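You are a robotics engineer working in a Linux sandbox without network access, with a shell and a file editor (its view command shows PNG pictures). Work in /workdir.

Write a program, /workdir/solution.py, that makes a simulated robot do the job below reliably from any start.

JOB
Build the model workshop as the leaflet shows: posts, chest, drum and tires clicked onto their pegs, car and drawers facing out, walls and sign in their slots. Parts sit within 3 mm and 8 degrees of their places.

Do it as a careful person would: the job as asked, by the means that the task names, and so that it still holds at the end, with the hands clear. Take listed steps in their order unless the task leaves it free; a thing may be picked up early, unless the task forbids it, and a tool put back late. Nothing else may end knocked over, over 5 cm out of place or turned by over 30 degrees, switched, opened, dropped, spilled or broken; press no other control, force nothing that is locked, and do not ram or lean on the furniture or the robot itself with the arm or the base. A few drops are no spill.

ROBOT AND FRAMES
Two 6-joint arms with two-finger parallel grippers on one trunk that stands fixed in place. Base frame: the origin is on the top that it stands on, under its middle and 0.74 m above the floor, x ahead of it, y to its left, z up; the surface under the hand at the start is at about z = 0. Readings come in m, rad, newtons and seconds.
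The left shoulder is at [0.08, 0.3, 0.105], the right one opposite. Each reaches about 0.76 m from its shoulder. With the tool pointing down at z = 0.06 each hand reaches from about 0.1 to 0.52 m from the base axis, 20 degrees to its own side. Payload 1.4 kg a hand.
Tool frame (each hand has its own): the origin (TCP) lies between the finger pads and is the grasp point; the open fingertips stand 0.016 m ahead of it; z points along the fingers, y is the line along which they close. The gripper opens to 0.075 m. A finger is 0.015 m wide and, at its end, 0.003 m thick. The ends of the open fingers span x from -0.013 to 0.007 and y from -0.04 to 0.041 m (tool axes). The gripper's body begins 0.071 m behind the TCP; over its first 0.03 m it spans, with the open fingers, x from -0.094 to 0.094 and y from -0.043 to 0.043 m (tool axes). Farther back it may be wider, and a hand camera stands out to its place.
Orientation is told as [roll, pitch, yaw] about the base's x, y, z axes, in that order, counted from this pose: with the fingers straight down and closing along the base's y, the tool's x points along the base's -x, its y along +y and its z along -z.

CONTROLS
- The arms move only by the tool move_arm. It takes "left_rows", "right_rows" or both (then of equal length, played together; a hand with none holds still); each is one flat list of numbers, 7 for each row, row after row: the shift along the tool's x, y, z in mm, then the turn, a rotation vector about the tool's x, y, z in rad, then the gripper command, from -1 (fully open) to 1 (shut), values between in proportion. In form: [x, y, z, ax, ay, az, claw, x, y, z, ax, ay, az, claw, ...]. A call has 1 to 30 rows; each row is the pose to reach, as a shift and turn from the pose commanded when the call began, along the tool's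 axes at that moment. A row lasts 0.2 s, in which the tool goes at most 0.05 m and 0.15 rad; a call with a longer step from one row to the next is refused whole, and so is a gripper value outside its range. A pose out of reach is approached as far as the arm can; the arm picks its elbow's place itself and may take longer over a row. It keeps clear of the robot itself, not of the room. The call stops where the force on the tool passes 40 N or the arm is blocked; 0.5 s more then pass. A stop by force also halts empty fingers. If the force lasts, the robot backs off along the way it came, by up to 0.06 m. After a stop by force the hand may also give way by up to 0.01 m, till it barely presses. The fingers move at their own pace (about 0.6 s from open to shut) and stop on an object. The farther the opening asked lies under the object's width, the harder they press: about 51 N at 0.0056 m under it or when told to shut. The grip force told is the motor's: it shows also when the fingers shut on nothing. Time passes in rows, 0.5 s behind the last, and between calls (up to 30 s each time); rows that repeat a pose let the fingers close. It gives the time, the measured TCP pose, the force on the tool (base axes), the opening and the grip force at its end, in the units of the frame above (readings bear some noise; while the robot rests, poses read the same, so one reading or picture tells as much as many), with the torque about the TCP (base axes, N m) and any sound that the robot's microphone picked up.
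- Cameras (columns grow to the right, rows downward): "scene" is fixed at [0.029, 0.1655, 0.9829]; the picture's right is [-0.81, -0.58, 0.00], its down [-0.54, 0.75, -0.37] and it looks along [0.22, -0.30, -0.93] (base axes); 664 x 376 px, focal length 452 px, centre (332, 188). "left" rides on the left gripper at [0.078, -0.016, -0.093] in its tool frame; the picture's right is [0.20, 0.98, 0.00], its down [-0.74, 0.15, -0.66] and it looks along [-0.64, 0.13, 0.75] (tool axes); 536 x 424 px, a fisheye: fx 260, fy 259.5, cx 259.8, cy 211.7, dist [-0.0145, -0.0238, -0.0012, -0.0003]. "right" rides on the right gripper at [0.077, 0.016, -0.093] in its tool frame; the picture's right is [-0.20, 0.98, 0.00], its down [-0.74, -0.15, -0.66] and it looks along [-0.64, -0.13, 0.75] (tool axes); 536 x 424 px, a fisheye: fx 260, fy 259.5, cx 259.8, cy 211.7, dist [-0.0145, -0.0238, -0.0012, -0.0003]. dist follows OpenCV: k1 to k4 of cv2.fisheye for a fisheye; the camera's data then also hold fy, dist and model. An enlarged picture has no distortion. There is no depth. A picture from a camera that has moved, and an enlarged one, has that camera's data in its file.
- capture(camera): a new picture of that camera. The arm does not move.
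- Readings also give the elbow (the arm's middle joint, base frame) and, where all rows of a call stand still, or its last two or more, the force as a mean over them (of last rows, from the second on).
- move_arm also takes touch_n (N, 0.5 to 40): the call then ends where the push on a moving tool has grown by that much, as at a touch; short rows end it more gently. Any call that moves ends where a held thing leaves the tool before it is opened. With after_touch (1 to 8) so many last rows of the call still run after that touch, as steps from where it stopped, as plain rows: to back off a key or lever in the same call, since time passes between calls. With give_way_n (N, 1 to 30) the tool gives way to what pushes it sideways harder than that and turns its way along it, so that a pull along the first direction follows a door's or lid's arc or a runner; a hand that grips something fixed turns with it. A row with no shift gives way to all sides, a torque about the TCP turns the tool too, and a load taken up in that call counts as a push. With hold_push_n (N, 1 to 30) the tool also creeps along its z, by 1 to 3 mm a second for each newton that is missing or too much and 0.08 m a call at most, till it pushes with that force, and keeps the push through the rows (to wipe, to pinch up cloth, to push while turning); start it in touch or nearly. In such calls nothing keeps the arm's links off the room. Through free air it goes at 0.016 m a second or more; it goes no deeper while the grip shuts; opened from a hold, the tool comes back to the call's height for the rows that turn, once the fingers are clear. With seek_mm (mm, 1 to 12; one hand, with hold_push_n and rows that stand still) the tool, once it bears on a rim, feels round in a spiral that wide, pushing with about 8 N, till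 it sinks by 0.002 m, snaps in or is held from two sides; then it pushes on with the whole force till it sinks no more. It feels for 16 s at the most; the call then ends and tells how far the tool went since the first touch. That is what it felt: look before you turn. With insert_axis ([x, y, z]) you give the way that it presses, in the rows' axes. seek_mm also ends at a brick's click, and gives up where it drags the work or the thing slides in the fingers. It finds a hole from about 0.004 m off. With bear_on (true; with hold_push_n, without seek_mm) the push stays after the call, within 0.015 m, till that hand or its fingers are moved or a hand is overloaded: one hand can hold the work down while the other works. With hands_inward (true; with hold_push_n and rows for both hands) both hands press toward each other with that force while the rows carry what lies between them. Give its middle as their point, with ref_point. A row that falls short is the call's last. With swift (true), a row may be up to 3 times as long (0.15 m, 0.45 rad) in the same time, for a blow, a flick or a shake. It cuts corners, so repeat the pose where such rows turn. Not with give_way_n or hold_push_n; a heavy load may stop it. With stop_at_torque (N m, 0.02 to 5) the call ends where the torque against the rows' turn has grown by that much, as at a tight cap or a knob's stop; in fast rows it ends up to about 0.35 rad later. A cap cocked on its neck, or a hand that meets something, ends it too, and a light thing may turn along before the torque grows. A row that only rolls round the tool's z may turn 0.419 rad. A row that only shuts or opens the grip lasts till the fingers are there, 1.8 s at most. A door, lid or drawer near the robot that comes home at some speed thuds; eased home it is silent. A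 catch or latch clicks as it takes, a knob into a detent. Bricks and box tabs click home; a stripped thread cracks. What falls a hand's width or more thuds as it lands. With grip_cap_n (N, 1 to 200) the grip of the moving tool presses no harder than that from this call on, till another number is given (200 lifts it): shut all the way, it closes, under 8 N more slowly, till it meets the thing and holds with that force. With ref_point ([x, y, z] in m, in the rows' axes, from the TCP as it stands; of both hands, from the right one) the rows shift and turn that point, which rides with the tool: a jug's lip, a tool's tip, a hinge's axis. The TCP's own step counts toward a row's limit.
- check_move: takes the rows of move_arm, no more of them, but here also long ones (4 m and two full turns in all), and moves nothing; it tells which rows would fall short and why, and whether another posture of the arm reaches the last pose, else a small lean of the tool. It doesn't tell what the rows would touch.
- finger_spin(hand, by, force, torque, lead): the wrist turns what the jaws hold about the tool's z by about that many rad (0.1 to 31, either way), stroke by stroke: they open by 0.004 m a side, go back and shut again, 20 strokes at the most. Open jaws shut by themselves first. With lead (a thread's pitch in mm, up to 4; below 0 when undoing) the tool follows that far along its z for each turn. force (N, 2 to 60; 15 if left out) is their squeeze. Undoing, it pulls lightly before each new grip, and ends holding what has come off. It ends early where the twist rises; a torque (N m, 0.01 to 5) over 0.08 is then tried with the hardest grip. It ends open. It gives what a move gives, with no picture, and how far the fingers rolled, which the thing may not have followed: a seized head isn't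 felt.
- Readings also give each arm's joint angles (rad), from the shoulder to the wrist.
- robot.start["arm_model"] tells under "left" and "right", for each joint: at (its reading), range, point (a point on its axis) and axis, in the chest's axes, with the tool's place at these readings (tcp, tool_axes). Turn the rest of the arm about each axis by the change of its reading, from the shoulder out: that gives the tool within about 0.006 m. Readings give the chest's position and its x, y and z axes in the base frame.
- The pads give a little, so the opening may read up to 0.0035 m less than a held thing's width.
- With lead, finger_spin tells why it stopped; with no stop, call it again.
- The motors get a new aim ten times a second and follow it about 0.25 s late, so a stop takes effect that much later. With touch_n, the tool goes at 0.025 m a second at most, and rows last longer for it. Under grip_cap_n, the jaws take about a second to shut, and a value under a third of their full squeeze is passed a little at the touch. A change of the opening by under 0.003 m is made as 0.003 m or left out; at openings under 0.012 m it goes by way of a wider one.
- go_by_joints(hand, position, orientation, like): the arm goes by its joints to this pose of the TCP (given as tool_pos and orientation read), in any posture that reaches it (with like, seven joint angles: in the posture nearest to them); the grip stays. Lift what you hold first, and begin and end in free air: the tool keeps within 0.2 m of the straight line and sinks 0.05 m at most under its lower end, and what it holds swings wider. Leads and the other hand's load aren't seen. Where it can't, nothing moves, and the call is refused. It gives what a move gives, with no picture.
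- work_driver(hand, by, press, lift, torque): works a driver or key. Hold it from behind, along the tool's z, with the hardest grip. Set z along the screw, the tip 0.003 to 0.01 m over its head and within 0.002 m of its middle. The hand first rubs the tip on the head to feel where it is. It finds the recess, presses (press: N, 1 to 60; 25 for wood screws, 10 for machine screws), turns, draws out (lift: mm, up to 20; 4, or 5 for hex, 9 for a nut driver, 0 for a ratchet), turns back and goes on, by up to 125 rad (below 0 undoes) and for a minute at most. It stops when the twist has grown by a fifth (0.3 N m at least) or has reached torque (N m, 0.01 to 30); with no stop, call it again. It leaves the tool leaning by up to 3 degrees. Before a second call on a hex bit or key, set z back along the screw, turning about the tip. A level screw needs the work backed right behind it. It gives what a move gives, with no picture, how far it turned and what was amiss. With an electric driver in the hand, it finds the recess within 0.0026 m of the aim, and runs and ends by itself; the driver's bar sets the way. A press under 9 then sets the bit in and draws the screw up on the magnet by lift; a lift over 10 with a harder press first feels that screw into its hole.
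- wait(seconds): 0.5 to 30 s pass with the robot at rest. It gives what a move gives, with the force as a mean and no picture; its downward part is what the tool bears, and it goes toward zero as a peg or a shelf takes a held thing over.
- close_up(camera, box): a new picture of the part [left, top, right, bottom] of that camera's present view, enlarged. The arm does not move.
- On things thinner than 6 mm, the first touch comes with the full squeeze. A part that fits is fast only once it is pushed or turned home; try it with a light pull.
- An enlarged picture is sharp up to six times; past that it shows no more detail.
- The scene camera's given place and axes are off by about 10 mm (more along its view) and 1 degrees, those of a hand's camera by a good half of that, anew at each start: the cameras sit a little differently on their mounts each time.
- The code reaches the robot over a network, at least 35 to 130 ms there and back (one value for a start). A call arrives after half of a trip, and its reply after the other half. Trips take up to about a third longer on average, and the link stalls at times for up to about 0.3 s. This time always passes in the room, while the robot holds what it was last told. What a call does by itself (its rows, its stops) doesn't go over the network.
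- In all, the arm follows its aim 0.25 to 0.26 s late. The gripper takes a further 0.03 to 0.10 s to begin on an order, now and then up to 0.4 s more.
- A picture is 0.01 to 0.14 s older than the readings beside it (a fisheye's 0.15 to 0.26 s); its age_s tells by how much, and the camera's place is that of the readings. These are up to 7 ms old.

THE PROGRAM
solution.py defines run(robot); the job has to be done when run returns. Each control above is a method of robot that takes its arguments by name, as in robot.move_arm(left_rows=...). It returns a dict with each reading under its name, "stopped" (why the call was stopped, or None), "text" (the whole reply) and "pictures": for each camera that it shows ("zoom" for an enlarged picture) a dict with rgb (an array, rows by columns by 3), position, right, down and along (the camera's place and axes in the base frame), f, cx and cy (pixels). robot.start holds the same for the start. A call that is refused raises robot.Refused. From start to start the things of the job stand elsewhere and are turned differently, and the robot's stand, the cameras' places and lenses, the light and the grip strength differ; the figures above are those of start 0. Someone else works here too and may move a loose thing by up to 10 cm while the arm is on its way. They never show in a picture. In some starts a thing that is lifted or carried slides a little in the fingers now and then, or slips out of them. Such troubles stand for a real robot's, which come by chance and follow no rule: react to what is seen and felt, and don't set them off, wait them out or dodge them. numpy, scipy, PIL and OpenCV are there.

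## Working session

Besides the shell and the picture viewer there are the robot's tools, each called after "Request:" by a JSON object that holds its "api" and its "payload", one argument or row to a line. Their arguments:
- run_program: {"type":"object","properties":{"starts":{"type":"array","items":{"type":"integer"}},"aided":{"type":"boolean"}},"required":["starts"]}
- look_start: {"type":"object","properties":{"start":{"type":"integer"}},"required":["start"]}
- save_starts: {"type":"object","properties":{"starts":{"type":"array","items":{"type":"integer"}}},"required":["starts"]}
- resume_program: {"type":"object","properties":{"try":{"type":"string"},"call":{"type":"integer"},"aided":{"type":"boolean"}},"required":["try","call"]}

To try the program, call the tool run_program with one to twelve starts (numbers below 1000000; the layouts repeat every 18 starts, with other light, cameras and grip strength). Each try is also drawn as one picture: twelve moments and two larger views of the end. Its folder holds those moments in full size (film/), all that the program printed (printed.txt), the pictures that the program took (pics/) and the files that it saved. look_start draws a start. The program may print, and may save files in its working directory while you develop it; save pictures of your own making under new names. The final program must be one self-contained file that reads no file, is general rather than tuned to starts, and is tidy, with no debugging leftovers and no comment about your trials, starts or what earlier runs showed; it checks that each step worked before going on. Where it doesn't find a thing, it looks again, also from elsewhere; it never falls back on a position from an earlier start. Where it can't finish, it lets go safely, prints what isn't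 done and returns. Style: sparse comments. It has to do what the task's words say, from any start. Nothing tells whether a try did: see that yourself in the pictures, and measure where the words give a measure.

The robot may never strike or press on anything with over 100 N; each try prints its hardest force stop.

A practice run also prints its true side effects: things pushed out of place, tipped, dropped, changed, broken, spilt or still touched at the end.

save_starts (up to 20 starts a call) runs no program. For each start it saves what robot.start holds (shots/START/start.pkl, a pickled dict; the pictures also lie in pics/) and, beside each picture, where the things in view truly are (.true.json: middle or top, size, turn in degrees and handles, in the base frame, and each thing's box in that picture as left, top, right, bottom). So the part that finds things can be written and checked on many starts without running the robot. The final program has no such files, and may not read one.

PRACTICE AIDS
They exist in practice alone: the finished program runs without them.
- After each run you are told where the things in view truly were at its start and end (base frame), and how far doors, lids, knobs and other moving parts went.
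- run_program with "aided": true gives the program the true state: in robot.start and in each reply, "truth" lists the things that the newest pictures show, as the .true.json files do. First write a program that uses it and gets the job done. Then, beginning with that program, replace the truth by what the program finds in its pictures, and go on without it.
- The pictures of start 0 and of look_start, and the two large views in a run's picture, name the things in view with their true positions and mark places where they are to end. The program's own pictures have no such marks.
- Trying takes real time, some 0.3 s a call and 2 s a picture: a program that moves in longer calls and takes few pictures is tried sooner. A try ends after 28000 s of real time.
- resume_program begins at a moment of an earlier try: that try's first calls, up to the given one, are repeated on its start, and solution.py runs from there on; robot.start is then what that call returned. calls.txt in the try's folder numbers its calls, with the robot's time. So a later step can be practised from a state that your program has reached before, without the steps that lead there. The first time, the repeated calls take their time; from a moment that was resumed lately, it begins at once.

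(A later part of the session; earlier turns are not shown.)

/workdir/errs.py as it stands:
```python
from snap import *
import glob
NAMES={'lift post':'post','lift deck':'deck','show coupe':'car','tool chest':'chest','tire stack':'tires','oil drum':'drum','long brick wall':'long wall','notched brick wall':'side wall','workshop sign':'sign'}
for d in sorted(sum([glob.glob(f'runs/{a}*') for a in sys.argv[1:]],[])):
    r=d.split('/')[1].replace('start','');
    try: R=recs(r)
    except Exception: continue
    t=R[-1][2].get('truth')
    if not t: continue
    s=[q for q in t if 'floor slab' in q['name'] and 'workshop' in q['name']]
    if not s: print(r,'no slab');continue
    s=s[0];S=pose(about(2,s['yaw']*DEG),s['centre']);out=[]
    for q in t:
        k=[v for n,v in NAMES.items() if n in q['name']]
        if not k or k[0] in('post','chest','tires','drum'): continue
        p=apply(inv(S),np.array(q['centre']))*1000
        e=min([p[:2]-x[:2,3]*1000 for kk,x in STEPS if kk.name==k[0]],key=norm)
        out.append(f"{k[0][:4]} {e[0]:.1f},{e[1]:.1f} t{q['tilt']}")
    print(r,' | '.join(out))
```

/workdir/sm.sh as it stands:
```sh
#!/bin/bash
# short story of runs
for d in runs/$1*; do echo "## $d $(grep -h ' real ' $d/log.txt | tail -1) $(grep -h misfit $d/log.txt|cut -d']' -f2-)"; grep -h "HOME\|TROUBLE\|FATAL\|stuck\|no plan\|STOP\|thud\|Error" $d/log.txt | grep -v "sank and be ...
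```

Request:
{"api": "run_program", "payload": {
  "starts": [84,85,86,87,88,89,90,91,92,93,99,101],
  "aided": true
}}

```text
start 84: the program ran to its end; ended at 1234 s after 788 calls; force stops 0; side effects: none; picture: runs/029_start84/film.png
truly, at the start (base frame, m): workshop floor slab middle [0.371, 0.051, 0.013], turned -85.0 degrees; long brick wall middle [0.343, 0.357, 0.051], turned 5.0 degrees; notched brick wall middle [0.347, 0.312, 0.051], turned 5.0 degrees; notched brick wall middle [0.351, 0.267, 0.051], turned 5.0 degrees; workshop sign middle [0.47, 0.121, 0.016], turned -86.0 degrees; lift deck middle [0.397, -0.172, 0.009], turned -62.0 degrees; show coupe middle [0.374, -0.299, 0.016], turned 176.0 degrees; lift post middle [0.239, -0.065, 0.009], turned -159.0 degrees; lift post middle [0.284, -0.166, 0.009], turned 173.0 degrees; tool chest middle [0.292, -0.24, 0.01], turned 42.0 degrees; oil drum middle [0.459, -0.282, 0.01], turned 106.0 degrees; tire stack middle [0.244, 0.122, 0.013], turned -37.0 degrees; dashboard middle [0.343, 0.465, 0.017], turned -85.0 degrees; push bar middle [0.426, 0.488, 0.01], turned -85.0 degrees; flat box leaflet middle [0.579, 0.421, 0.133], turned 95.0 degrees; windshield middle [0.249, 0.451, 0.015], turned -85.0 degrees
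truly, at the end (base frame, m): workshop floor slab middle [0.371, 0.051, 0.013], turned -85.0 degrees; long brick wall middle [0.442, 0.058, 0.053], turned -85.0 degrees; notched brick wall middle [0.361, 0.16, 0.053], turned 5.0 degrees; notched brick wall middle [0.381, -0.058, 0.053], turned 5.0 degrees; workshop sign middle [0.317, 0.047, 0.1], turned -85.0 degrees; lift deck middle [0.369, 0.089, 0.049], turned -85.0 degrees; show coupe middle [0.369, 0.089, 0.065], turned -175.0 degrees; lift post middle [0.365, 0.132, 0.04], turned -152.0 degrees; lift post middle [0.373, 0.046, 0.04], turned 157.0 degrees; tool chest middle [0.424, -0.007, 0.032], turned -85.0 degrees; oil drum middle [0.378, -0.031, 0.029], turned 155.0 degrees; tire stack middle [0.332, -0.005, 0.029], turned -68.0 degrees; windshield middle [0.249, 0.451, 0.015], turned -85.0 degrees; open cab middle [0.241, 0.541, 0.019], turned -85.0 degrees; dashboard middle [0.343, 0.465, 0.017], turned -85.0 degrees; pickup bed middle [0.335, 0.549, 0.014], turned -85.0 degrees
the workshop is built

start 85: the program ran to its end; ended at 1138 s after 755 calls; force stops 0; side effects: none; picture: runs/029_start85/film.png
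truly, at the start (base frame, m): workshop floor slab middle [0.345, -0.034, 0.013], turned -92.0 degrees; long brick wall middle [0.379, 0.266, 0.051], turned 0.0 degrees; notched brick wall middle [0.379, 0.221, 0.051], turned 0.0 degrees; notched brick wall middle [0.379, 0.176, 0.051], turned 0.0 degrees; workshop sign middle [0.235, 0.097, 0.016], turned 90.0 degrees; lift deck middle [0.339, -0.228, 0.009], turned -84.0 degrees; show coupe middle [0.389, -0.381, 0.015], turned 90.0 degrees; lift post middle [0.319, -0.403, 0.007], turned -103.0 degrees; lift post middle [0.253, -0.353, 0.009], turned 1.0 degrees; tool chest middle [0.484, -0.208, 0.01], turned 65.0 degrees; oil drum middle [0.233, -0.262, 0.009], turned 48.0 degrees; tire stack middle [0.471, -0.266, 0.013], turned -4.0 degrees; dashboard middle [0.388, 0.373, 0.017], turned -90.0 degrees; push bar middle [0.473, 0.389, 0.01], turned -90.0 degrees; windshield middle [0.293, 0.368, 0.015], turned -90.0 degrees; pickup bed middle [0.388, 0.458, 0.014], turned -90.0 degrees
truly, at the end (base frame, m): workshop floor slab middle [0.345, -0.034, 0.013], turned -92.0 degrees; long brick wall middle [0.416, -0.036, 0.053], turned -92.0 degrees; notched brick wall middle [0.342, -0.144, 0.053], turned -2.0 degrees; notched brick wall middle [0.348, 0.076, 0.053], turned -1.0 degrees; workshop sign middle [0.291, -0.031, 0.1], turned 89.0 degrees; lift deck middle [0.349, 0.004, 0.049], turned -92.0 degrees; show coupe middle [0.349, 0.005, 0.065], turned 178.0 degrees; lift post middle [0.347, -0.039, 0.04], turned 77.0 degrees; lift post middle [0.349, 0.047, 0.04], turned 165.0 degrees; tool chest middle [0.391, -0.097, 0.032], turned -91.0 degrees; oil drum middle [0.343, -0.116, 0.029], turned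 142.0 degrees; tire stack middle [0.3, -0.085, 0.029], turned 9.0 degrees; windshield middle [0.293, 0.368, 0.015], turned -90.0 degrees; open cab middle [0.293, 0.458, 0.019], turned -90.0 degrees; dashboard middle [0.388, 0.373, 0.017], turned -90.0 degrees; pickup bed middle [0.388, 0.458, 0.014], turned -90.0 degrees
the workshop is built

start 86: the program ran to its end; ended at 1232 s after 771 calls; force stops 0; side effects: none; picture: runs/029_start86/film.png
truly, at the start (base frame, m): workshop floor slab middle [0.294, -0.041, 0.013], turned 176.0 degrees; long brick wall middle [0.383, 0.311, 0.051], turned -3.0 degrees; notched brick wall middle [0.381, 0.266, 0.051], turned -3.0 degrees; notched brick wall middle [0.379, 0.221, 0.051], turned -3.0 degrees; workshop sign middle [0.377, 0.176, 0.021], turned -3.0 degrees; lift deck middle [0.33, -0.201, 0.009], turned -97.0 degrees; show coupe middle [0.367, -0.34, 0.015], turned -116.0 degrees; lift post middle [0.229, -0.21, 0.009], turned 115.0 degrees; lift post middle [0.284, -0.337, 0.009], turned -123.0 degrees; tool chest middle [0.439, 0.099, 0.01], turned 174.0 degrees; oil drum middle [0.469, -0.286, 0.01], turned 92.0 degrees; tire stack middle [0.211, -0.304, 0.013], turned -100.0 degrees; dashboard middle [0.398, 0.417, 0.017], turned -93.0 degrees; windshield middle [0.303, 0.417, 0.015], turned -93.0 degrees; push bar middle [0.484, 0.428, 0.01], turned -93.0 degrees; pickup bed middle [0.402, 0.502, 0.014], turned -93.0 degrees
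truly, at the end (base frame, m): workshop floor slab middle [0.294, -0.041, 0.013], turned 176.0 degrees; long brick wall middle [0.289, -0.112, 0.053], turned -4.0 degrees; notched brick wall middle [0.404, -0.049, 0.053], turned -94.0 degrees; notched brick wall middle [0.184, -0.033, 0.053], turned -94.0 degrees; workshop sign middle [0.297, 0.013, 0.1], turned -4.0 degrees; lift deck middle [0.331, -0.046, 0.049], turned -4.0 degrees; show coupe middle [0.331, -0.045, 0.065], turned 86.0 degrees; lift post middle [0.374, -0.049, 0.04], turned -112.0 degrees; lift post middle [0.289, -0.043, 0.04], turned 20.0 degrees; tool chest middle [0.228, -0.084, 0.032], turned 176.0 degrees; oil drum middle [0.212, -0.035, 0.029], turned 38.0 degrees; tire stack middle [0.245, 0.007, 0.029], turned -88.0 degrees; windshield middle [0.303, 0.417, 0.015], turned -93.0 degrees; open cab middle [0.307, 0.507, 0.019], turned -93.0 degrees; dashboard middle [0.398, 0.417, 0.017], turned -93.0 degrees; pickup bed middle [0.402, 0.502, 0.014], turned -93.0 degrees
the post may not stand as it was put
the workshop is built

start 87: the program ran to its end; ended at 1341 s after 861 calls; force stops 0; side effects: none; picture: runs/029_start87/film.png
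truly, at the start (base frame, m): workshop floor slab middle [0.344, 0.097, 0.013], turned -89.0 degrees; long brick wall middle [0.346, 0.375, 0.051], turned 0.0 degrees; notched brick wall middle [0.346, 0.33, 0.051], turned 0.0 degrees; notched brick wall middle [0.346, 0.285, 0.051], turned 0.0 degrees; workshop sign middle [0.346, 0.24, 0.021], turned 0.0 degrees; lift deck middle [0.32, -0.157, 0.009], turned -84.0 degrees; show coupe middle [0.214, -0.061, 0.015], turned 178.0 degrees; lift post middle [0.136, -0.122, 0.007], turned 25.0 degrees; lift post middle [0.447, -0.172, 0.009], turned -2.0 degrees; tool chest middle [0.423, -0.091, 0.01], turned -137.0 degrees; oil drum middle [0.236, 0.019, 0.01], turned 93.0 degrees; tire stack middle [0.453, -0.033, 0.013], turned 173.0 degrees; dashboard middle [0.355, 0.482, 0.017], turned -90.0 degrees; flat box leaflet middle [0.587, 0.418, 0.133], turned 90.0 degrees; push bar middle [0.44, 0.498, 0.01], turned -90.0 degrees; windshield middle [0.26, 0.477, 0.015], turned -90.0 degrees
truly, at the end (base frame, m): workshop floor slab middle [0.344, 0.097, 0.013], turned -89.0 degrees; long brick wall middle [0.415, 0.098, 0.053], turned -89.0 degrees; notched brick wall middle [0.345, -0.014, 0.053], turned 1.0 degrees; notched brick wall middle [0.343, 0.207, 0.053], turned 0.0 degrees; workshop sign middle [0.289, 0.098, 0.1], turned -89.0 degrees; lift deck middle [0.345, 0.135, 0.049], turned -90.0 degrees; show coupe middle [0.345, 0.135, 0.065], turned 180.0 degrees; lift post middle [0.346, 0.092, 0.04], turned 141.0 degrees; lift post middle [0.345, 0.178, 0.04], turned -172.0 degrees; tool chest middle [0.393, 0.035, 0.032], turned -89.0 degrees; oil drum middle [0.345, 0.015, 0.029], turned -157.0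 degrees; tire stack middle [0.3, 0.044, 0.029], turned -160.0 degrees; windshield middle [0.26, 0.477, 0.015], turned -90.0 degrees; dashboard middle [0.355, 0.482, 0.017], turned -90.0 degrees; open cab middle [0.26, 0.567, 0.019], turned -90.0 degrees; pickup bed middle [0.355, 0.567, 0.014], turned -90.0 degrees
the car slipped out of the hand
the drum slipped out of the hand
the drum is not where it was
the workshop is built

start 88: the program ran to its end; ended at 1332 s after 808 calls; force stops 0; side effects: none; picture: runs/029_start88/film.png
truly, at the start (base frame, m): workshop floor slab middle [0.237, 0.041, 0.013], turned -3.0 degrees; long brick wall middle [0.397, 0.319, 0.051], turned -3.0 degrees; notched brick wall middle [0.395, 0.274, 0.051], turned -3.0 degrees; notched brick wall middle [0.393, 0.229, 0.051], turned -3.0 degrees; workshop sign middle [0.391, 0.184, 0.021], turned -3.0 degrees; lift deck middle [0.33, -0.231, 0.009], turned -95.0 degrees; show coupe middle [0.457, -0.34, 0.015], turned -65.0 degrees; lift post middle [0.18, -0.081, 0.007], turned 36.0 degrees; lift post middle [0.457, -0.13, 0.009], turned 135.0 degrees; tool chest middle [0.219, -0.203, 0.009], turned 101.0 degrees; oil drum middle [0.468, 0.131, 0.01], turned -165.0 degrees; tire stack middle [0.438, -0.019, 0.013], turned -47.0 degrees; dashboard middle [0.412, 0.426, 0.017], turned -93.0 degrees; windshield middle [0.317, 0.425, 0.015], turned -93.0 degrees; push bar middle [0.497, 0.437, 0.01], turned -93.0 degrees; pickup bed middle [0.416, 0.511, 0.014], turned -93.0 degrees
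truly, at the end (base frame, m): workshop floor slab middle [0.237, 0.041, 0.013], turned -3.0 degrees; long brick wall middle [0.24, 0.112, 0.053], turned -3.0 degrees; notched brick wall middle [0.347, 0.036, 0.053], turned 88.0 degrees; notched brick wall middle [0.127, 0.045, 0.053], turned 87.0 degrees; workshop sign middle [0.235, -0.013, 0.1], turned 178.0 degrees; lift deck middle [0.199, 0.045, 0.049], turned -2.0 degrees; show coupe middle [0.198, 0.044, 0.065], turned -92.0 degrees; lift post middle [0.242, 0.043, 0.04], turned 94.0 degrees; lift post middle [0.156, 0.047, 0.04], turned -102.0 degrees; oil drum middle [0.319, 0.037, 0.029], turned 174.0 degrees; tire stack middle [0.287, -0.005, 0.029], turned -6.0 degrees; windshield middle [0.317, 0.425, 0.015], turned -93.0 degrees; open cab middle [0.321, 0.515, 0.019], turned -93.0 degrees; dashboard middle [0.412, 0.426, 0.017], turned -93.0 degrees; pickup bed middle [0.416, 0.511, 0.014], turned -93.0 degrees; push bar middle [0.497, 0.437, 0.01], turned -93.0 degrees
the post slipped out of the hand
the workshop is built

start 89: the program ran to its end; ended at 1352 s after 899 calls; force stops 0; side effects: none; picture: runs/029_start89/film.png
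truly, at the start (base frame, m): workshop floor slab middle [0.297, 0.073, 0.013], turned -179.0 degrees; long brick wall middle [0.334, 0.324, 0.051], turned 4.0 degrees; notched brick wall middle [0.337, 0.279, 0.051], turned 4.0 degrees; notched brick wall middle [0.341, 0.234, 0.051], turned 4.0 degrees; workshop sign middle [0.344, 0.189, 0.021], turned 4.0 degrees; lift deck middle [0.327, -0.183, 0.009], turned -96.0 degrees; show coupe middle [0.394, -0.328, 0.015], turned 54.0 degrees; lift post middle [0.241, -0.062, 0.009], turned -135.0 degrees; lift post middle [0.292, -0.094, 0.009], turned 15.0 degrees; tool chest middle [0.473, 0.023, 0.01], turned 107.0 degrees; oil drum middle [0.231, -0.215, 0.01], turned 176.0 degrees; tire stack middle [0.464, -0.19, 0.013], turned -160.0 degrees; dashboard middle [0.336, 0.431, 0.017], turned -86.0 degrees; push bar middle [0.42, 0.452, 0.01], turned -86.0 degrees; flat box leaflet middle [0.572, 0.383, 0.133], turned 94.0 degrees; windshield middle [0.242, 0.42, 0.015], turned -86.0 degrees
truly, at the end (base frame, m): workshop floor slab middle [0.297, 0.074, 0.013], turned -179.0 degrees; long brick wall middle [0.299, 0.002, 0.053], turned 1.0 degrees; notched brick wall middle [0.408, 0.075, 0.053], turned -89.0 degrees; notched brick wall middle [0.187, 0.072, 0.053], turned -89.0 degrees; workshop sign middle [0.296, 0.128, 0.1], turned 1.0 degrees; lift deck middle [0.336, 0.072, 0.049], turned 1.0 degrees; show coupe middle [0.336, 0.071, 0.065], turned 90.0 degrees; lift post middle [0.378, 0.073, 0.04], turned -44.0 degrees; lift post middle [0.292, 0.071, 0.04], turned -144.0 degrees; tool chest middle [0.236, 0.025, 0.032], turned -180.0 degrees; oil drum middle [0.215, 0.073, 0.029], turned -178.0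 degrees; tire stack middle [0.245, 0.117, 0.029], turned -159.0 degrees; windshield middle [0.242, 0.42, 0.015], turned -86.0 degrees; open cab middle [0.236, 0.509, 0.019], turned -86.0 degrees; dashboard middle [0.336, 0.431, 0.017], turned -86.0 degrees; pickup bed middle [0.33, 0.516, 0.014], turned -86.0 degrees
the workshop is built

start 90: the program ran to its end; ended at 1345 s after 841 calls; force stops 0; side effects: none; picture: runs/029_start90/film.png
truly, at the start (base frame, m): workshop floor slab middle [0.355, -0.037, 0.013], turned -95.0 degrees; long brick wall middle [0.4, 0.268, 0.051], turned -6.0 degrees; notched brick wall middle [0.396, 0.223, 0.051], turned -6.0 degrees; notched brick wall middle [0.391, 0.178, 0.051], turned -6.0 degrees; workshop sign middle [0.387, 0.133, 0.021], turned -6.0 degrees; lift deck middle [0.322, -0.242, 0.009], turned -111.0 degrees; show coupe middle [0.199, -0.368, 0.015], turned -98.0 degrees; lift post middle [0.178, -0.081, 0.007], turned 13.0 degrees; lift post middle [0.368, -0.361, 0.009], turned 112.0 degrees; tool chest middle [0.474, -0.095, 0.01], turned 129.0 degrees; oil drum middle [0.46, -0.255, 0.01], turned 149.0 degrees; tire stack middle [0.443, -0.371, 0.013], turned 31.0 degrees; dashboard middle [0.421, 0.374, 0.017], turned -96.0 degrees; windshield middle [0.326, 0.378, 0.015], turned -96.0 degrees; push bar middle [0.507, 0.38, 0.01], turned -96.0 degrees; pickup bed middle [0.429, 0.458, 0.014], turned -96.0 degrees
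truly, at the end (base frame, m): workshop floor slab middle [0.355, -0.037, 0.013], turned -95.0 degrees; long brick wall middle [0.426, -0.042, 0.053], turned -95.0 degrees; notched brick wall middle [0.364, 0.073, 0.053], turned -5.0 degrees; notched brick wall middle [0.346, -0.147, 0.053], turned -5.0 degrees; workshop sign middle [0.301, -0.034, 0.1], turned -95.0 degrees; lift deck middle [0.36, 0.001, 0.049], turned -95.0 degrees; show coupe middle [0.361, 0.002, 0.065], turned 176.0 degrees; lift post middle [0.357, -0.042, 0.04], turned -145.0 degrees; lift post middle [0.364, 0.043, 0.04], turned 159.0 degrees; tool chest middle [0.398, -0.103, 0.032], turned -94.0 degrees; oil drum middle [0.349, -0.119, 0.029], turned 33.0 degrees; tire stack middle [0.307, -0.086, 0.029], turned 80.0 degrees; windshield middle [0.326, 0.378, 0.015], turned -96.0 degrees; open cab middle [0.335, 0.468, 0.019], turned -96.0 degrees; dashboard middle [0.421, 0.374, 0.017], turned -96.0 degrees; pickup bed middle [0.429, 0.458, 0.014], turned -96.0 degrees
the workshop is built

start 91: the program ran to its end; ended at 1308 s after 820 calls; force stops 0; side effects: none; picture: runs/029_start91/film.png
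truly, at the start (base frame, m): workshop floor slab middle [0.191, 0.057, 0.013], turned -179.0 degrees; long brick wall middle [0.339, 0.296, 0.051], turned -4.0 degrees; notched brick wall middle [0.335, 0.251, 0.051], turned -4.0 degrees; notched brick wall middle [0.332, 0.206, 0.051], turned -4.0 degrees; workshop sign middle [0.328, 0.161, 0.021], turned -4.0 degrees; lift deck middle [0.358, -0.136, 0.009], turned -171.0 degrees; show coupe middle [0.21, -0.211, 0.016], turned -24.0 degrees; lift post middle [0.149, -0.12, 0.007], turned 146.0 degrees; lift post middle [0.188, -0.336, 0.009], turned -6.0 degrees; tool chest middle [0.371, 0.044, 0.01], turned 138.0 degrees; oil drum middle [0.341, -0.341, 0.01], turned -51.0 degrees; tire stack middle [0.362, -0.234, 0.013], turned 130.0 degrees; dashboard middle [0.357, 0.402, 0.017], turned -94.0 degrees; windshield middle [0.261, 0.404, 0.015], turned -94.0 degrees; open cab middle [0.268, 0.494, 0.019], turned -94.0 degrees; model workshop leaflet middle [0.551, -0.124, 0.133], turned -94.0 degrees
truly, at the end (base frame, m): workshop floor slab middle [0.191, 0.057, 0.013], turned -179.0 degrees; long brick wall middle [0.192, -0.014, 0.053], turned -179.0 degrees; notched brick wall middle [0.081, 0.056, 0.053], turned -89.0 degrees; notched brick wall middle [0.301, 0.059, 0.053], turned -89.0 degrees; workshop sign middle [0.19, 0.112, 0.1], turned 1.0 degrees; lift deck middle [0.229, 0.056, 0.049], turned -179.0 degrees; show coupe middle [0.228, 0.057, 0.065], turned 91.0 degrees; lift post middle [0.186, 0.055, 0.04], turned 173.0 degrees; lift post middle [0.272, 0.056, 0.04], turned -42.0 degrees; tool chest middle [0.13, 0.008, 0.032], turned -179.0 degrees; oil drum middle [0.109, 0.056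, 0.029], turned 98.0 degrees; tire stack middle [0.138, 0.1, 0.029], turned 69.0 degrees; windshield middle [0.261, 0.404, 0.015], turned -94.0 degrees; open cab middle [0.268, 0.494, 0.019], turned -94.0 degrees; dashboard middle [0.357, 0.402, 0.017], turned -94.0 degrees; pickup bed middle [0.363, 0.487, 0.014], turned -94.0 degrees
the deck slipped out of the hand
the drum slipped out of the hand
the sign has shifted
the workshop is built

start 92: the program ran to its end; ended at 1223 s after 719 calls; force stops 0; side effects: none; picture: runs/029_start92/film.png
truly, at the start (base frame, m): workshop floor slab middle [0.232, 0.05, 0.013], turned 157.0 degrees; long brick wall middle [0.314, 0.36, 0.051], turned 7.0 degrees; notched brick wall middle [0.32, 0.315, 0.051], turned 7.0 degrees; notched brick wall middle [0.325, 0.271, 0.051], turned 7.0 degrees; workshop sign middle [0.331, 0.226, 0.021], turned 7.0 degrees; lift deck middle [0.422, -0.171, 0.009], turned -73.0 degrees; show coupe middle [0.415, -0.289, 0.016], turned -163.0 degrees; lift post middle [0.454, 0.078, 0.009], turned 51.0 degrees; lift post middle [0.269, -0.25, 0.009], turned -174.0 degrees; tool chest middle [0.474, -0.062, 0.01], turned 76.0 degrees; oil drum middle [0.262, -0.134, 0.01], turned -173.0 degrees; tire stack middle [0.502, -0.272, 0.013], turned -57.0 degrees; flat box leaflet middle [0.549, 0.431, 0.133], turned 97.0 degrees; dashboard middle [0.311, 0.468, 0.017], turned -83.0 degrees; push bar middle [0.394, 0.493, 0.01], turned -83.0 degrees; windshield middle [0.217, 0.451, 0.015], turned -83.0 degrees
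truly, at the end (base frame, m): workshop floor slab middle [0.27, -0.013, 0.013], turned 158.0 degrees; long brick wall middle [0.243, -0.079, 0.053], turned -22.0 degrees; notched brick wall middle [0.168, 0.028, 0.053], turned -112.0 degrees; notched brick wall middle [0.374, -0.053, 0.053], turned -112.0 degrees; workshop sign middle [0.291, 0.037, 0.1], turned -21.0 degrees; lift deck middle [0.305, -0.029, 0.049], turned -21.0 degrees; show coupe middle [0.304, -0.028, 0.065], turned 68.0 degrees; lift post middle [0.264, -0.013, 0.04], turned 35.0 degrees; lift post middle [0.344, -0.044, 0.04], turned 58.0 degrees; tool chest middle [0.195, -0.034, 0.032], turned 158.0 degrees; oil drum middle [0.194, 0.018, 0.029], turned 64.0 degrees; tire stack middle [0.238, 0.048, 0.029], turned 18.0 degrees; windshield middle [0.217, 0.451, 0.015], turned -83.0 degrees; dashboard middle [0.311, 0.468, 0.017], turned -83.0 degrees; open cab middle [0.207, 0.541, 0.019], turned -83.0 degrees; push bar middle [0.394, 0.493, 0.01], turned -83.0 degrees
the slab is not where it was
the workshop is built

start 93: the program ran to its end; ended at 1284 s after 811 calls; force stops 0; side effects: none; picture: runs/029_start93/film.png
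truly, at the start (base frame, m): workshop floor slab middle [0.383, -0.009, 0.013], turned -94.0 degrees; long brick wall middle [0.376, 0.311, 0.051], turned -5.0 degrees; notched brick wall middle [0.372, 0.266, 0.051], turned -5.0 degrees; notched brick wall middle [0.367, 0.221, 0.051], turned -5.0 degrees; workshop sign middle [0.363, 0.176, 0.021], turned -5.0 degrees; lift deck middle [0.324, -0.203, 0.009], turned -100.0 degrees; show coupe middle [0.277, -0.325, 0.015], turned 76.0 degrees; lift post middle [0.188, -0.279, 0.009], turned 24.0 degrees; lift post middle [0.403, -0.294, 0.009], turned -6.0 degrees; tool chest middle [0.225, 0.061, 0.01], turned 156.0 degrees; oil drum middle [0.435, -0.181, 0.01], turned -60.0 degrees; tire stack middle [0.185, -0.101, 0.012], turned -15.0 degrees; dashboard middle [0.395, 0.417, 0.017], turned -95.0 degrees; push bar middle [0.481, 0.424, 0.01], turned -95.0 degrees; windshield middle [0.3, 0.421, 0.015], turned -95.0 degrees; pickup bed middle [0.403, 0.502, 0.014], turned -95.0 degrees
truly, at the end (base frame, m): workshop floor slab middle [0.383, -0.009, 0.013], turned -94.0 degrees; long brick wall middle [0.454, -0.013, 0.053], turned -94.0 degrees; notched brick wall middle [0.391, 0.102, 0.053], turned -4.0 degrees; notched brick wall middle [0.376, -0.118, 0.053], turned -4.0 degrees; workshop sign middle [0.33, -0.005, 0.1], turned -94.0 degrees; lift deck middle [0.388, 0.029, 0.049], turned -94.0 degrees; show coupe middle [0.387, 0.029, 0.065], turned 177.0 degrees; lift post middle [0.385, -0.014, 0.04], turned 138.0 degrees; lift post middle [0.391, 0.072, 0.04], turned -127.0 degrees; tool chest middle [0.427, -0.074, 0.032], turned -94.0 degrees; oil drum middle [0.378, -0.09, 0.029], turned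 -77.0 degrees; tire stack middle [0.336, -0.057, 0.029], turned -46.0 degrees; windshield middle [0.3, 0.421, 0.015], turned -95.0 degrees; open cab middle [0.309, 0.51, 0.019], turned -95.0 degrees; dashboard middle [0.395, 0.417, 0.017], turned -95.0 degrees; pickup bed middle [0.403, 0.502, 0.014], turned -95.0 degrees
the workshop is built

start 99: the program ran to its end; ended at 1099 s after 678 calls; force stops 0; side effects: none; picture: runs/029_start99/film.png
truly, at the start (base frame, m): workshop floor slab middle [0.293, 0.024, 0.013], turned -90.0 degrees; long brick wall middle [0.327, 0.334, 0.051], turned -1.0 degrees; notched brick wall middle [0.326, 0.289, 0.051], turned -1.0 degrees; notched brick wall middle [0.326, 0.244, 0.051], turned -1.0 degrees; workshop sign middle [0.334, 0.369, 0.016], turned -3.0 degrees; lift deck middle [0.307, -0.166, 0.009], turned -91.0 degrees; show coupe middle [0.327, -0.302, 0.015], turned 111.0 degrees; lift post middle [0.169, 0.155, 0.007], turned 32.0 degrees; lift post middle [0.416, -0.25, 0.009], turned 31.0 degrees; tool chest middle [0.393, -0.159, 0.016], turned -93.0 degrees; oil drum middle [0.434, -0.085, 0.01], turned -93.0 degrees; tire stack middle [0.162, -0.212, 0.012], turned 21.0 degrees; dashboard middle [0.339, 0.441, 0.017], turned -91.0 degrees; windshield middle [0.244, 0.438, 0.015], turned -91.0 degrees; push bar middle [0.424, 0.455, 0.01], turned -91.0 degrees; open cab middle [0.246, 0.528, 0.019], turned -91.0 degrees
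truly, at the end (base frame, m): workshop floor slab middle [0.293, 0.024, 0.013], turned -90.0 degrees; long brick wall middle [0.365, 0.024, 0.053], turned -90.0 degrees; notched brick wall middle [0.294, -0.086, 0.053], turned 0.0 degrees; notched brick wall middle [0.293, 0.136, 0.053], turned 0.0 degrees; workshop sign middle [0.239, 0.024, 0.1], turned -90.0 degrees; lift deck middle [0.295, 0.062, 0.049], turned -90.0 degrees; show coupe middle [0.296, 0.062, 0.065], turned -180.0 degrees; lift post middle [0.295, 0.019, 0.04], turned -140.0 degrees; lift post middle [0.295, 0.105, 0.04], turned -156.0 degrees; tool chest middle [0.341, -0.038, 0.032], turned -90.0 degrees; oil drum middle [0.293, -0.058, 0.029], turned -166.0 degrees; tire stack middle [0.249, -0.028, 0.029], turned -3.0 degrees; windshield middle [0.244, 0.438, 0.015], turned -91.0 degrees; open cab middle [0.246, 0.528, 0.019], turned -91.0 degrees; pickup bed middle [0.341, 0.526, 0.014], turned -91.0 degrees; push bar middle [0.424, 0.455, 0.01], turned -91.0 degrees
the workshop is built

start 101: the program ran to its end; ended at 1113 s after 708 calls; force stops 0; side effects: none; picture: runs/029_start101/film.png
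truly, at the start (base frame, m): workshop floor slab middle [0.279, -0.04, 0.013], turned -162.0 degrees; long brick wall middle [0.322, 0.258, 0.051], turned 6.0 degrees; notched brick wall middle [0.326, 0.213, 0.051], turned 6.0 degrees; notched brick wall middle [0.331, 0.169, 0.051], turned 6.0 degrees; workshop sign middle [0.335, 0.124, 0.021], turned 6.0 degrees; lift deck middle [0.374, -0.239, 0.009], turned -83.0 degrees; show coupe middle [0.339, -0.376, 0.016], turned 147.0 degrees; lift post middle [0.472, -0.271, 0.009], turned -61.0 degrees; lift post middle [0.224, -0.319, 0.007], turned 140.0 degrees; tool chest middle [0.445, 0.002, 0.01], turned 75.0 degrees; oil drum middle [0.266, -0.23, 0.01], turned -140.0 degrees; tire stack middle [0.289, -0.278, 0.013], turned 9.0 degrees; dashboard middle [0.321, 0.366, 0.017], turned -84.0 degrees; windshield middle [0.227, 0.352, 0.015], turned -84.0 degrees; push bar middle [0.404, 0.39, 0.01], turned -84.0 degrees; pickup bed middle [0.313, 0.451, 0.014], turned -84.0 degrees
truly, at the end (base frame, m): workshop floor slab middle [0.279, -0.04, 0.013], turned -162.0 degrees; long brick wall middle [0.3, -0.107, 0.053], turned 18.0 degrees; notched brick wall middle [0.174, -0.073, 0.053], turned -72.0 degrees; notched brick wall middle [0.383, -0.006, 0.053], turned -72.0 degrees; workshop sign middle [0.261, 0.011, 0.1], turned -162.0 degrees; lift deck middle [0.316, -0.03, 0.049], turned 18.0 degrees; show coupe middle [0.315, -0.03, 0.065], turned 108.0 degrees; lift post middle [0.356, -0.017, 0.04], turned -39.0 degrees; lift post middle [0.275, -0.043, 0.04], turned -34.0 degrees; tool chest middle [0.235, -0.105, 0.032], turned -162.0 degrees; tire stack middle [0.216, -0.014, 0.029], turned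 7.0 degrees; open cab middle [0.218, 0.441, 0.019], turned -84.0 degrees; windshield middle [0.227, 0.352, 0.015], turned -84.0 degrees; dashboard middle [0.321, 0.366, 0.017], turned -84.0 degrees; pickup bed middle [0.313, 0.451, 0.014], turned -84.0 degrees; push bar middle [0.404, 0.39, 0.01], turned -84.0 degrees
the workshop is built
```

```bash
cd /workdir && ./py errs.py 029 | cut -c1-220; ./sm.sh 029 | cut -c1-200 | head -120
```

```text
029_101 long 0.7,-0.8 t0 | side 0.1,-1.1 t0 | side 0.6,-0.2 t0 | sign 1.4,-0.1 t0 | deck -0.3,-0.1 t0 | car 0.7,-0.4 t0
029_84 long -0.8,0.3 t0 | side 0.5,-0.5 t0 | side -0.5,0.5 t1 | sign -0.7,-0.1 t0 | deck -0.0,-0.7 t0 | car -0.0,-0.7 t0
029_85 long -0.5,0.0 t0 | side 0.0,0.8 t0 | side -0.0,-0.8 t1 | sign -1.1,-0.1 t0 | deck -0.1,0.7 t0 | car -1.1,0.6 t0
029_86 long 0.0,0.2 t0 | side -0.3,0.3 t0 | side 0.3,-0.3 t0 | sign 0.8,-0.1 t0 | deck 0.7,0.4 t0 | car 0.8,-0.6 t0
029_87 long 0.2,0.0 t0 | side 1.0,-0.9 t0 | side -0.0,0.9 t0 | sign -2.0,-1.0 t0 | deck 0.0,-0.3 t0 | car 0.0,-0.3 t0
029_88 long -0.7,0.1 t0 | side 0.1,0.8 t0 | side -0.1,-1.8 t0 | sign 0.8,-0.0 t0 | deck -0.2,0.0 t0 | car -1.1,-1.0 t0
029_89 long -0.7,1.0 t0 | side -1.0,0.9 t0 | side 0.0,0.1 t0 | sign 0.1,-0.0 t0 | deck -1.0,0.7 t0 | car -0.9,1.7 t0
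029_90 long -1.2,0.2 t0 | side -0.4,-0.6 t0 | side 0.4,0.6 t0 | sign 1.7,-0.1 t0 | deck -0.3,-0.3 t0 | car -1.4,0.6 t0
029_91 long 0.2,0.0 t0 | side 0.0,-0.9 t0 | side -0.0,-0.1 t0 | sign 0.0,-1.0 t0 | deck 0.0,-0.3 t0 | car 1.0,-1.4 t0
029_92 long 0.3,0.3 t0 | side -0.1,0.2 t0 | side -1.4,-1.9 t3 | sign -0.7,-0.2 t0 | deck -0.4,-0.3 t0 | car 0.9,-0.8 t0
029_93 long -1.0,0.1 t0 | side -1.3,0.2 t0 | side -0.8,0.6 t0 | sign -0.3,0.9 t0 | deck -0.3,0.3 t0 | car -0.2,-0.7 t0
029_99 long 0.0,1.0 t0 | side -0.0,1.0 t0 | side -2.0,0.0 t3 | sign -0.0,0.0 t0 | deck 0.0,0.0 t0 | car 0.0,1.0 t0
## runs/029_start101 [707 1112s] real 2341  misfit 60 []
post:0 post:0 deck:0 car:0 chest:0 tires:0 drum:0 long wall:0 side wall:0 side wall:0 sign:0 
## runs/029_start84 [787 1234s] real 2505  misfit 43 []
post:0 post:0 deck:0 car:0 chest:0 tires:0 | @453 STOP (right hand): the force on the tool changed by as much as was asked; the drum:1 long wall:0 side wall:0 side wall:0 sign:0 
## runs/029_start85 [754 1138s] real 2453  misfit 49 []
post:0 post:0 deck:0 car:0 chest:0 tires:1 drum:0 long wall:0 side wall:0 side wall:0 sign:0 
## runs/029_start86 [770 1232s] real 2577  misfit 50 []
 | @139 TROUBLE the post may not stand as it was put post:0 post:0 deck:0 car:0 chest:0 tires:0 | @491 STOP (right hand): the force on the tool changed by as much as was asked; the | drum:0 long wall:
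## runs/029_start87 [860 1341s] real 2872  misfit 31 []
post:0 post:0 deck:0 | @300 STOP (left hand): the held thing left the tool; the commanded pose is now the | @300 TROUBLE the car slipped out of the hand car:0 chest:0 tires:0 | @460 STOP (right hand):
## runs/029_start88 [807 1332s] real 2883  misfit 38 []
post:0 | @155 STOP (right hand): the held thing left the tool; the commanded pose is now the | @155 TROUBLE the post slipped out of the hand post:0 deck:0 car:0 chest:0 tires:0 | @431 STOP (left hand)
## runs/029_start89 [898 1352s] real 2953  misfit 56 []
post:2 post:0 deck:0 car:0 chest:0 tires:0 drum:0 long wall:0 side wall:3 side wall:0 sign:0 
## runs/029_start90 [840 1345s] real 2800  misfit 43 []
post:0 post:0 deck:0 car:0 chest:1 tires:0 drum:0 long wall:0 side wall:0 side wall:1 sign:0 
## runs/029_start91 [819 1308s] real 2780  misfit 46 []
post:0 post:0 | @217 STOP (right hand): the held thing left the tool; the commanded pose is now the | @217 TROUBLE the deck slipped out of the hand deck:0 car:0 chest:0 tires:1 | @442 STOP (right hand
## runs/029_start92 [718 1223s] real 2515  misfit 68 []
 | @107 TROUBLE the slab is not where it was post:0 post:0 deck:0 car:0 chest:0 tires:0 | @439 STOP (right hand): the force on the tool changed by as much as was asked; the drum:0 long wall:0 side wal
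## runs/029_start93 [810 1283s] real 2720  misfit 44 []
post:0 post:0 deck:0 car:0 chest:1 tires:1 | @483 STOP (right hand): the force on the tool changed by as much as was asked; the | drum:0 long wall:0 side wall:0 side wall:0 sign:0 
## runs/029_start99 [677 1098s] real 2304  misfit 47 []
post:0 post:0 deck:0 car:0 chest:0 tires:0 drum:0 long wall:0 side wall:0 side wall:0 sign:0 
```

```bash
cd /workdir && for r in 92 99 88 87; do echo "== $r"; grep -n "inspected\|adjusted\|HOME si" runs/029_start$r/log.txt | cut -c1-130 | tail -16; done; cat tt.py
```

```text
== 92
403:[643 1102s] inspected long wall 2.3 1.9 [ 1.   -0.09  1.91  1.77 -0.62 -0.  ]
406:[647 1112s] inspected long wall 1.4 1.0 [-0.37  0.27  1.36  0.28  0.88  0.31]
409:[650 1115s] inspected side wall 0.5 0.4 [-0.02 -0.27 -0.09  0.18 -0.32 -0.23]
412:[653 1119s] inspected side wall 0.8 0.2 [ 0.75 -0.32 -0.32 -0.22  0.01 -0.07]
415:[656 1122s] inspected car 1.4 0.6 [ 0.83 -0.33  1.01  0.44 -0.12 -0.39]
434:[680 1156s] HOME sign 0
438:[685 1165s] inspected sign 2.4 0.1 [-1.97  1.37 -0.05 -0.01  0.    0.13]
441:[688 1169s] inspected sign 1.5 0.1 [-0.81 -0.1  -0.01  0.05 -0.08  0.05]
444:[692 1178s] inspected long wall 0.7 0.4 [0.02 0.58 0.48 0.13 0.39 0.15]
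447:[695 1181s] inspected side wall 0.6 0.4 [-0.26  0.05 -0.31  0.06 -0.34 -0.2 ]
450:[698 1185s] inspected side wall 2.2 3.2 [ 0.06 -0.92 -0.75 -0.17 -3.19 -0.12]
454:[703 1194s] inspected side wall 2.2 2.8 [-0.42  0.49  0.66  0.36 -2.78  0.1 ]
458:[707 1198s] inspected side wall 1.8 3.1 [ 0.59 -0.69 -0.39  0.71 -3.03 -0.13]
461:[711 1210s] inspected side wall 1.8 2.4 [-0.18 -0.32 -0.26  0.63 -2.3   0.28]
464:[714 1215s] inspected sign 0.6 0.6 [-0.56  0.05  0.    0.63  0.01  0.07]
467:[717 1218s] inspected car 0.7 0.3 [ 0.37 -0.48 -0.35  0.2  -0.23 -0.08]
== 99
346:[549 919s] inspected side wall 1.8 1.5 [-1.7   0.42  1.53  0.09  1.47 -0.03]
377:[600 975s] HOME side wall 0
381:[604 980s] inspected side wall 1.6 0.5 [ 0.13  0.32 -1.53 -0.46 -0.08  0.1 ]
384:[608 990s] inspected long wall 1.0 0.3 [-0.04  0.6  -0.61 -0.32 -0.09  0.07]
387:[611 993s] inspected side wall 0.7 0.4 [-0.02  0.04  0.66 -0.2   0.26  0.21]
390:[615 999s] inspected side wall 0.5 0.4 [-0.25  0.02 -0.21 -0.32 -0.2  -0.  ]
393:[619 1007s] inspected car 0.7 0.2 [ 0.43  0.52 -0.    0.19  0.13  0.06]
416:[647 1046s] HOME sign 0
420:[652 1053s] inspected sign 1.3 0.5 [ 0.28  1.1   0.01 -0.47  0.    0.21]
423:[656 1062s] inspected long wall 0.8 0.5 [-0.22  0.57 -0.19 -0.15 -0.45  0.12]
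426:[659 1065s] inspected side wall 1.2 0.7 [-0.07  0.3  -0.96 -0.5   0.54  0.1 ]
429:[663 1072s] inspected side wall 3.1 2.1 [-1.23  2.58  1.6   1.49 -1.44 -0.26]
432:[666 1077s] inspected side wall 3.1 2.8 [-0.57 -0.93  1.58  1.2  -2.58  0.04]
435:[669 1083s] inspected side wall 1.6 2.1 [-0.35  0.06  0.33 -0.24 -2.04 -0.13]
438:[673 1091s] inspected sign 1.5 0.3 [ 0.66  1.24 -0.19 -0.21  0.13  0.22]
441:[676 1094s] inspected car 1.0 0.5 [ 0.23  1.   -0.33  0.36  0.22  0.3 ]
== 88
446:[719 1201s] inspected long wall 4.0 4.9 [ 0.22  0.96 -0.27 -4.84 -0.41 -0.02]
449:[722 1205s] inspected long wall 3.2 4.5 [-0.2   0.33  0.86 -4.51 -0.07  0.13]
452:[725 1211s] inspected long wall 3.3 4.6 [ 0.29  0.43 -0.11 -4.58 -0.06 -0.03]
455:[728 1214s] inspected long wall 3.4 5.3 [-0.05  0.18 -0.21 -5.28  0.06  0.08]
457:[734 1225s] adjusted long wall [ 0.   3.3 -0.3]
460:[736 1225s] inspected long wall 0.3 0.3 [ 0.35 -0.02 -0.1  -0.18 -0.2   0.01]
463:[741 1234s] inspected side wall 1.0 0.6 [ 0.12 -0.69 -0.76 -0.23  0.57  0.17]
466:[744 1238s] inspected side wall 1.1 0.5 [ 1.12  0.89 -0.04  0.29 -0.43 -0.08]
469:[747 1241s] inspected car 1.2 0.8 [-1.04  0.52 -0.06  0.18 -0.33  0.67]
492:[784 1293s] HOME sign 0
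496:[790 1306s] inspected sign 0.8 0.6 [ 0.49  0.43 -0.03 -0.5   0.17  0.18]
499:[793 1308s] inspected long wall 1.3 0.3 [ 0.99  0.07 -0.85 -0.15  0.01 -0.25]
502:[797 1317s] inspected side wall 0.9 0.2 [ 0.81  0.43 -0.16  0.08 -0.09  0.2 ]
505:[800 1320s] inspected side wall 0.4 0.2 [ 0.26 -0.36 -0.01 -0.13 -0.08 -0.06]
508:[803 1324s] inspected sign 1.1 0.1 [ 0.48  1.04 -0.12  0.09 -0.07  0.06]
511:[806 1327s] inspected car 0.5 0.6 [-0.35  0.25  0.15  0.17 -0.46  0.33]
== 87
440:[728 1174s] inspected side wall 0.5 0.4 [-0.4  -0.35 -0.04 -0.31 -0.06  0.21]
443:[731 1177s] inspected car 1.4 1.1 [ 0.53  1.23  0.14  0.3   0.92 -0.49]
496:[808 1254s] HOME sign 1
500:[813 1260s] inspected sign 1.4 0.4 [-1.31  0.51  0.02 -0.31  0.18  0.12]
503:[816 1264s] inspected long wall 1.2 0.3 [ 0.2   0.04 -1.19 -0.29  0.05 -0.07]
506:[820 1272s] inspected side wall 2.6 0.9 [-0.46  0.01 -2.58 -0.54  0.74  0.18]
509:[823 1279s] inspected side wall 0.6 0.0 [ 0.41 -0.43 -0.18 -0.04 -0.01  0.01]
512:[828 1290s] inspected side wall 3.5 3.0 [-4.43  0.34 -1.87  1.67  2.48  0.05]
515:[831 1296s] inspected side wall 0.3 0.2 [ 0.17 -0.33 -0.13 -0.14 -0.02 -0.05]
518:[834 1302s] inspected sign 1.3 0.4 [-1.23  0.63 -0.23  0.16  0.31  0.08]
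521:[837 1305s] inspected car 1.8 0.6 [ 0.93  1.65 -0.14  0.47  0.01 -0.35]
524:[840 1310s] inspected car 2.2 0.5 [ 2.46  1.1  -0.44 -0.45  0.05 -0.73]
527:[844 1318s] inspected car 1.8 0.9 [ 0.96  1.67  0.69  0.62  0.44 -1.03]
530:[847 1322s] inspected car 2.0 0.7 [ 1.42  1.62  0.07  0.28 -0.32 -0.54]
534:[857 1338s] adjusted car [ 1.2  1.5 -0. ]
537:[859 1338s] inspected car 0.5 0.6 [ 0.25  0.24 -0.29  0.42  0.3  -0.22]
from snap import *
# tt.py run lo hi name : truth trace
r,lo,hi,name=sys.argv[1],int(sys.argv[2]),int(sys.argv[3]),sys.argv[4];R=recs(r);last=None
for k in range(lo,min(hi+1,len(R))):
    nm,a,x=R[k];hs=[kk[:-5] for kk in a if kk.endswith('rows')]
    t=[(np.round(np.multiply(q['centre'],1000)).astype(int).tolist(),round(q['yaw']),q['tilt']) for q in truth(r,k,name)]
    if len(sys.argv)>5 and t==last: continue
    last=t
    s=f"{hs[0][0]}{len(a[hs[0]+'_rows'])//7} {np.round(np.multiply(x[hs[0]+'_tool_pos'],1000))} w{x[hs[0]+'_width']*1000:.1f} F{np.round(x[hs[0]+'_contact_force'])}" if hs else nm
    print(k,s,(x.get('stopped') or '')[:25],*t[:2],x.get('heard') or '')
```

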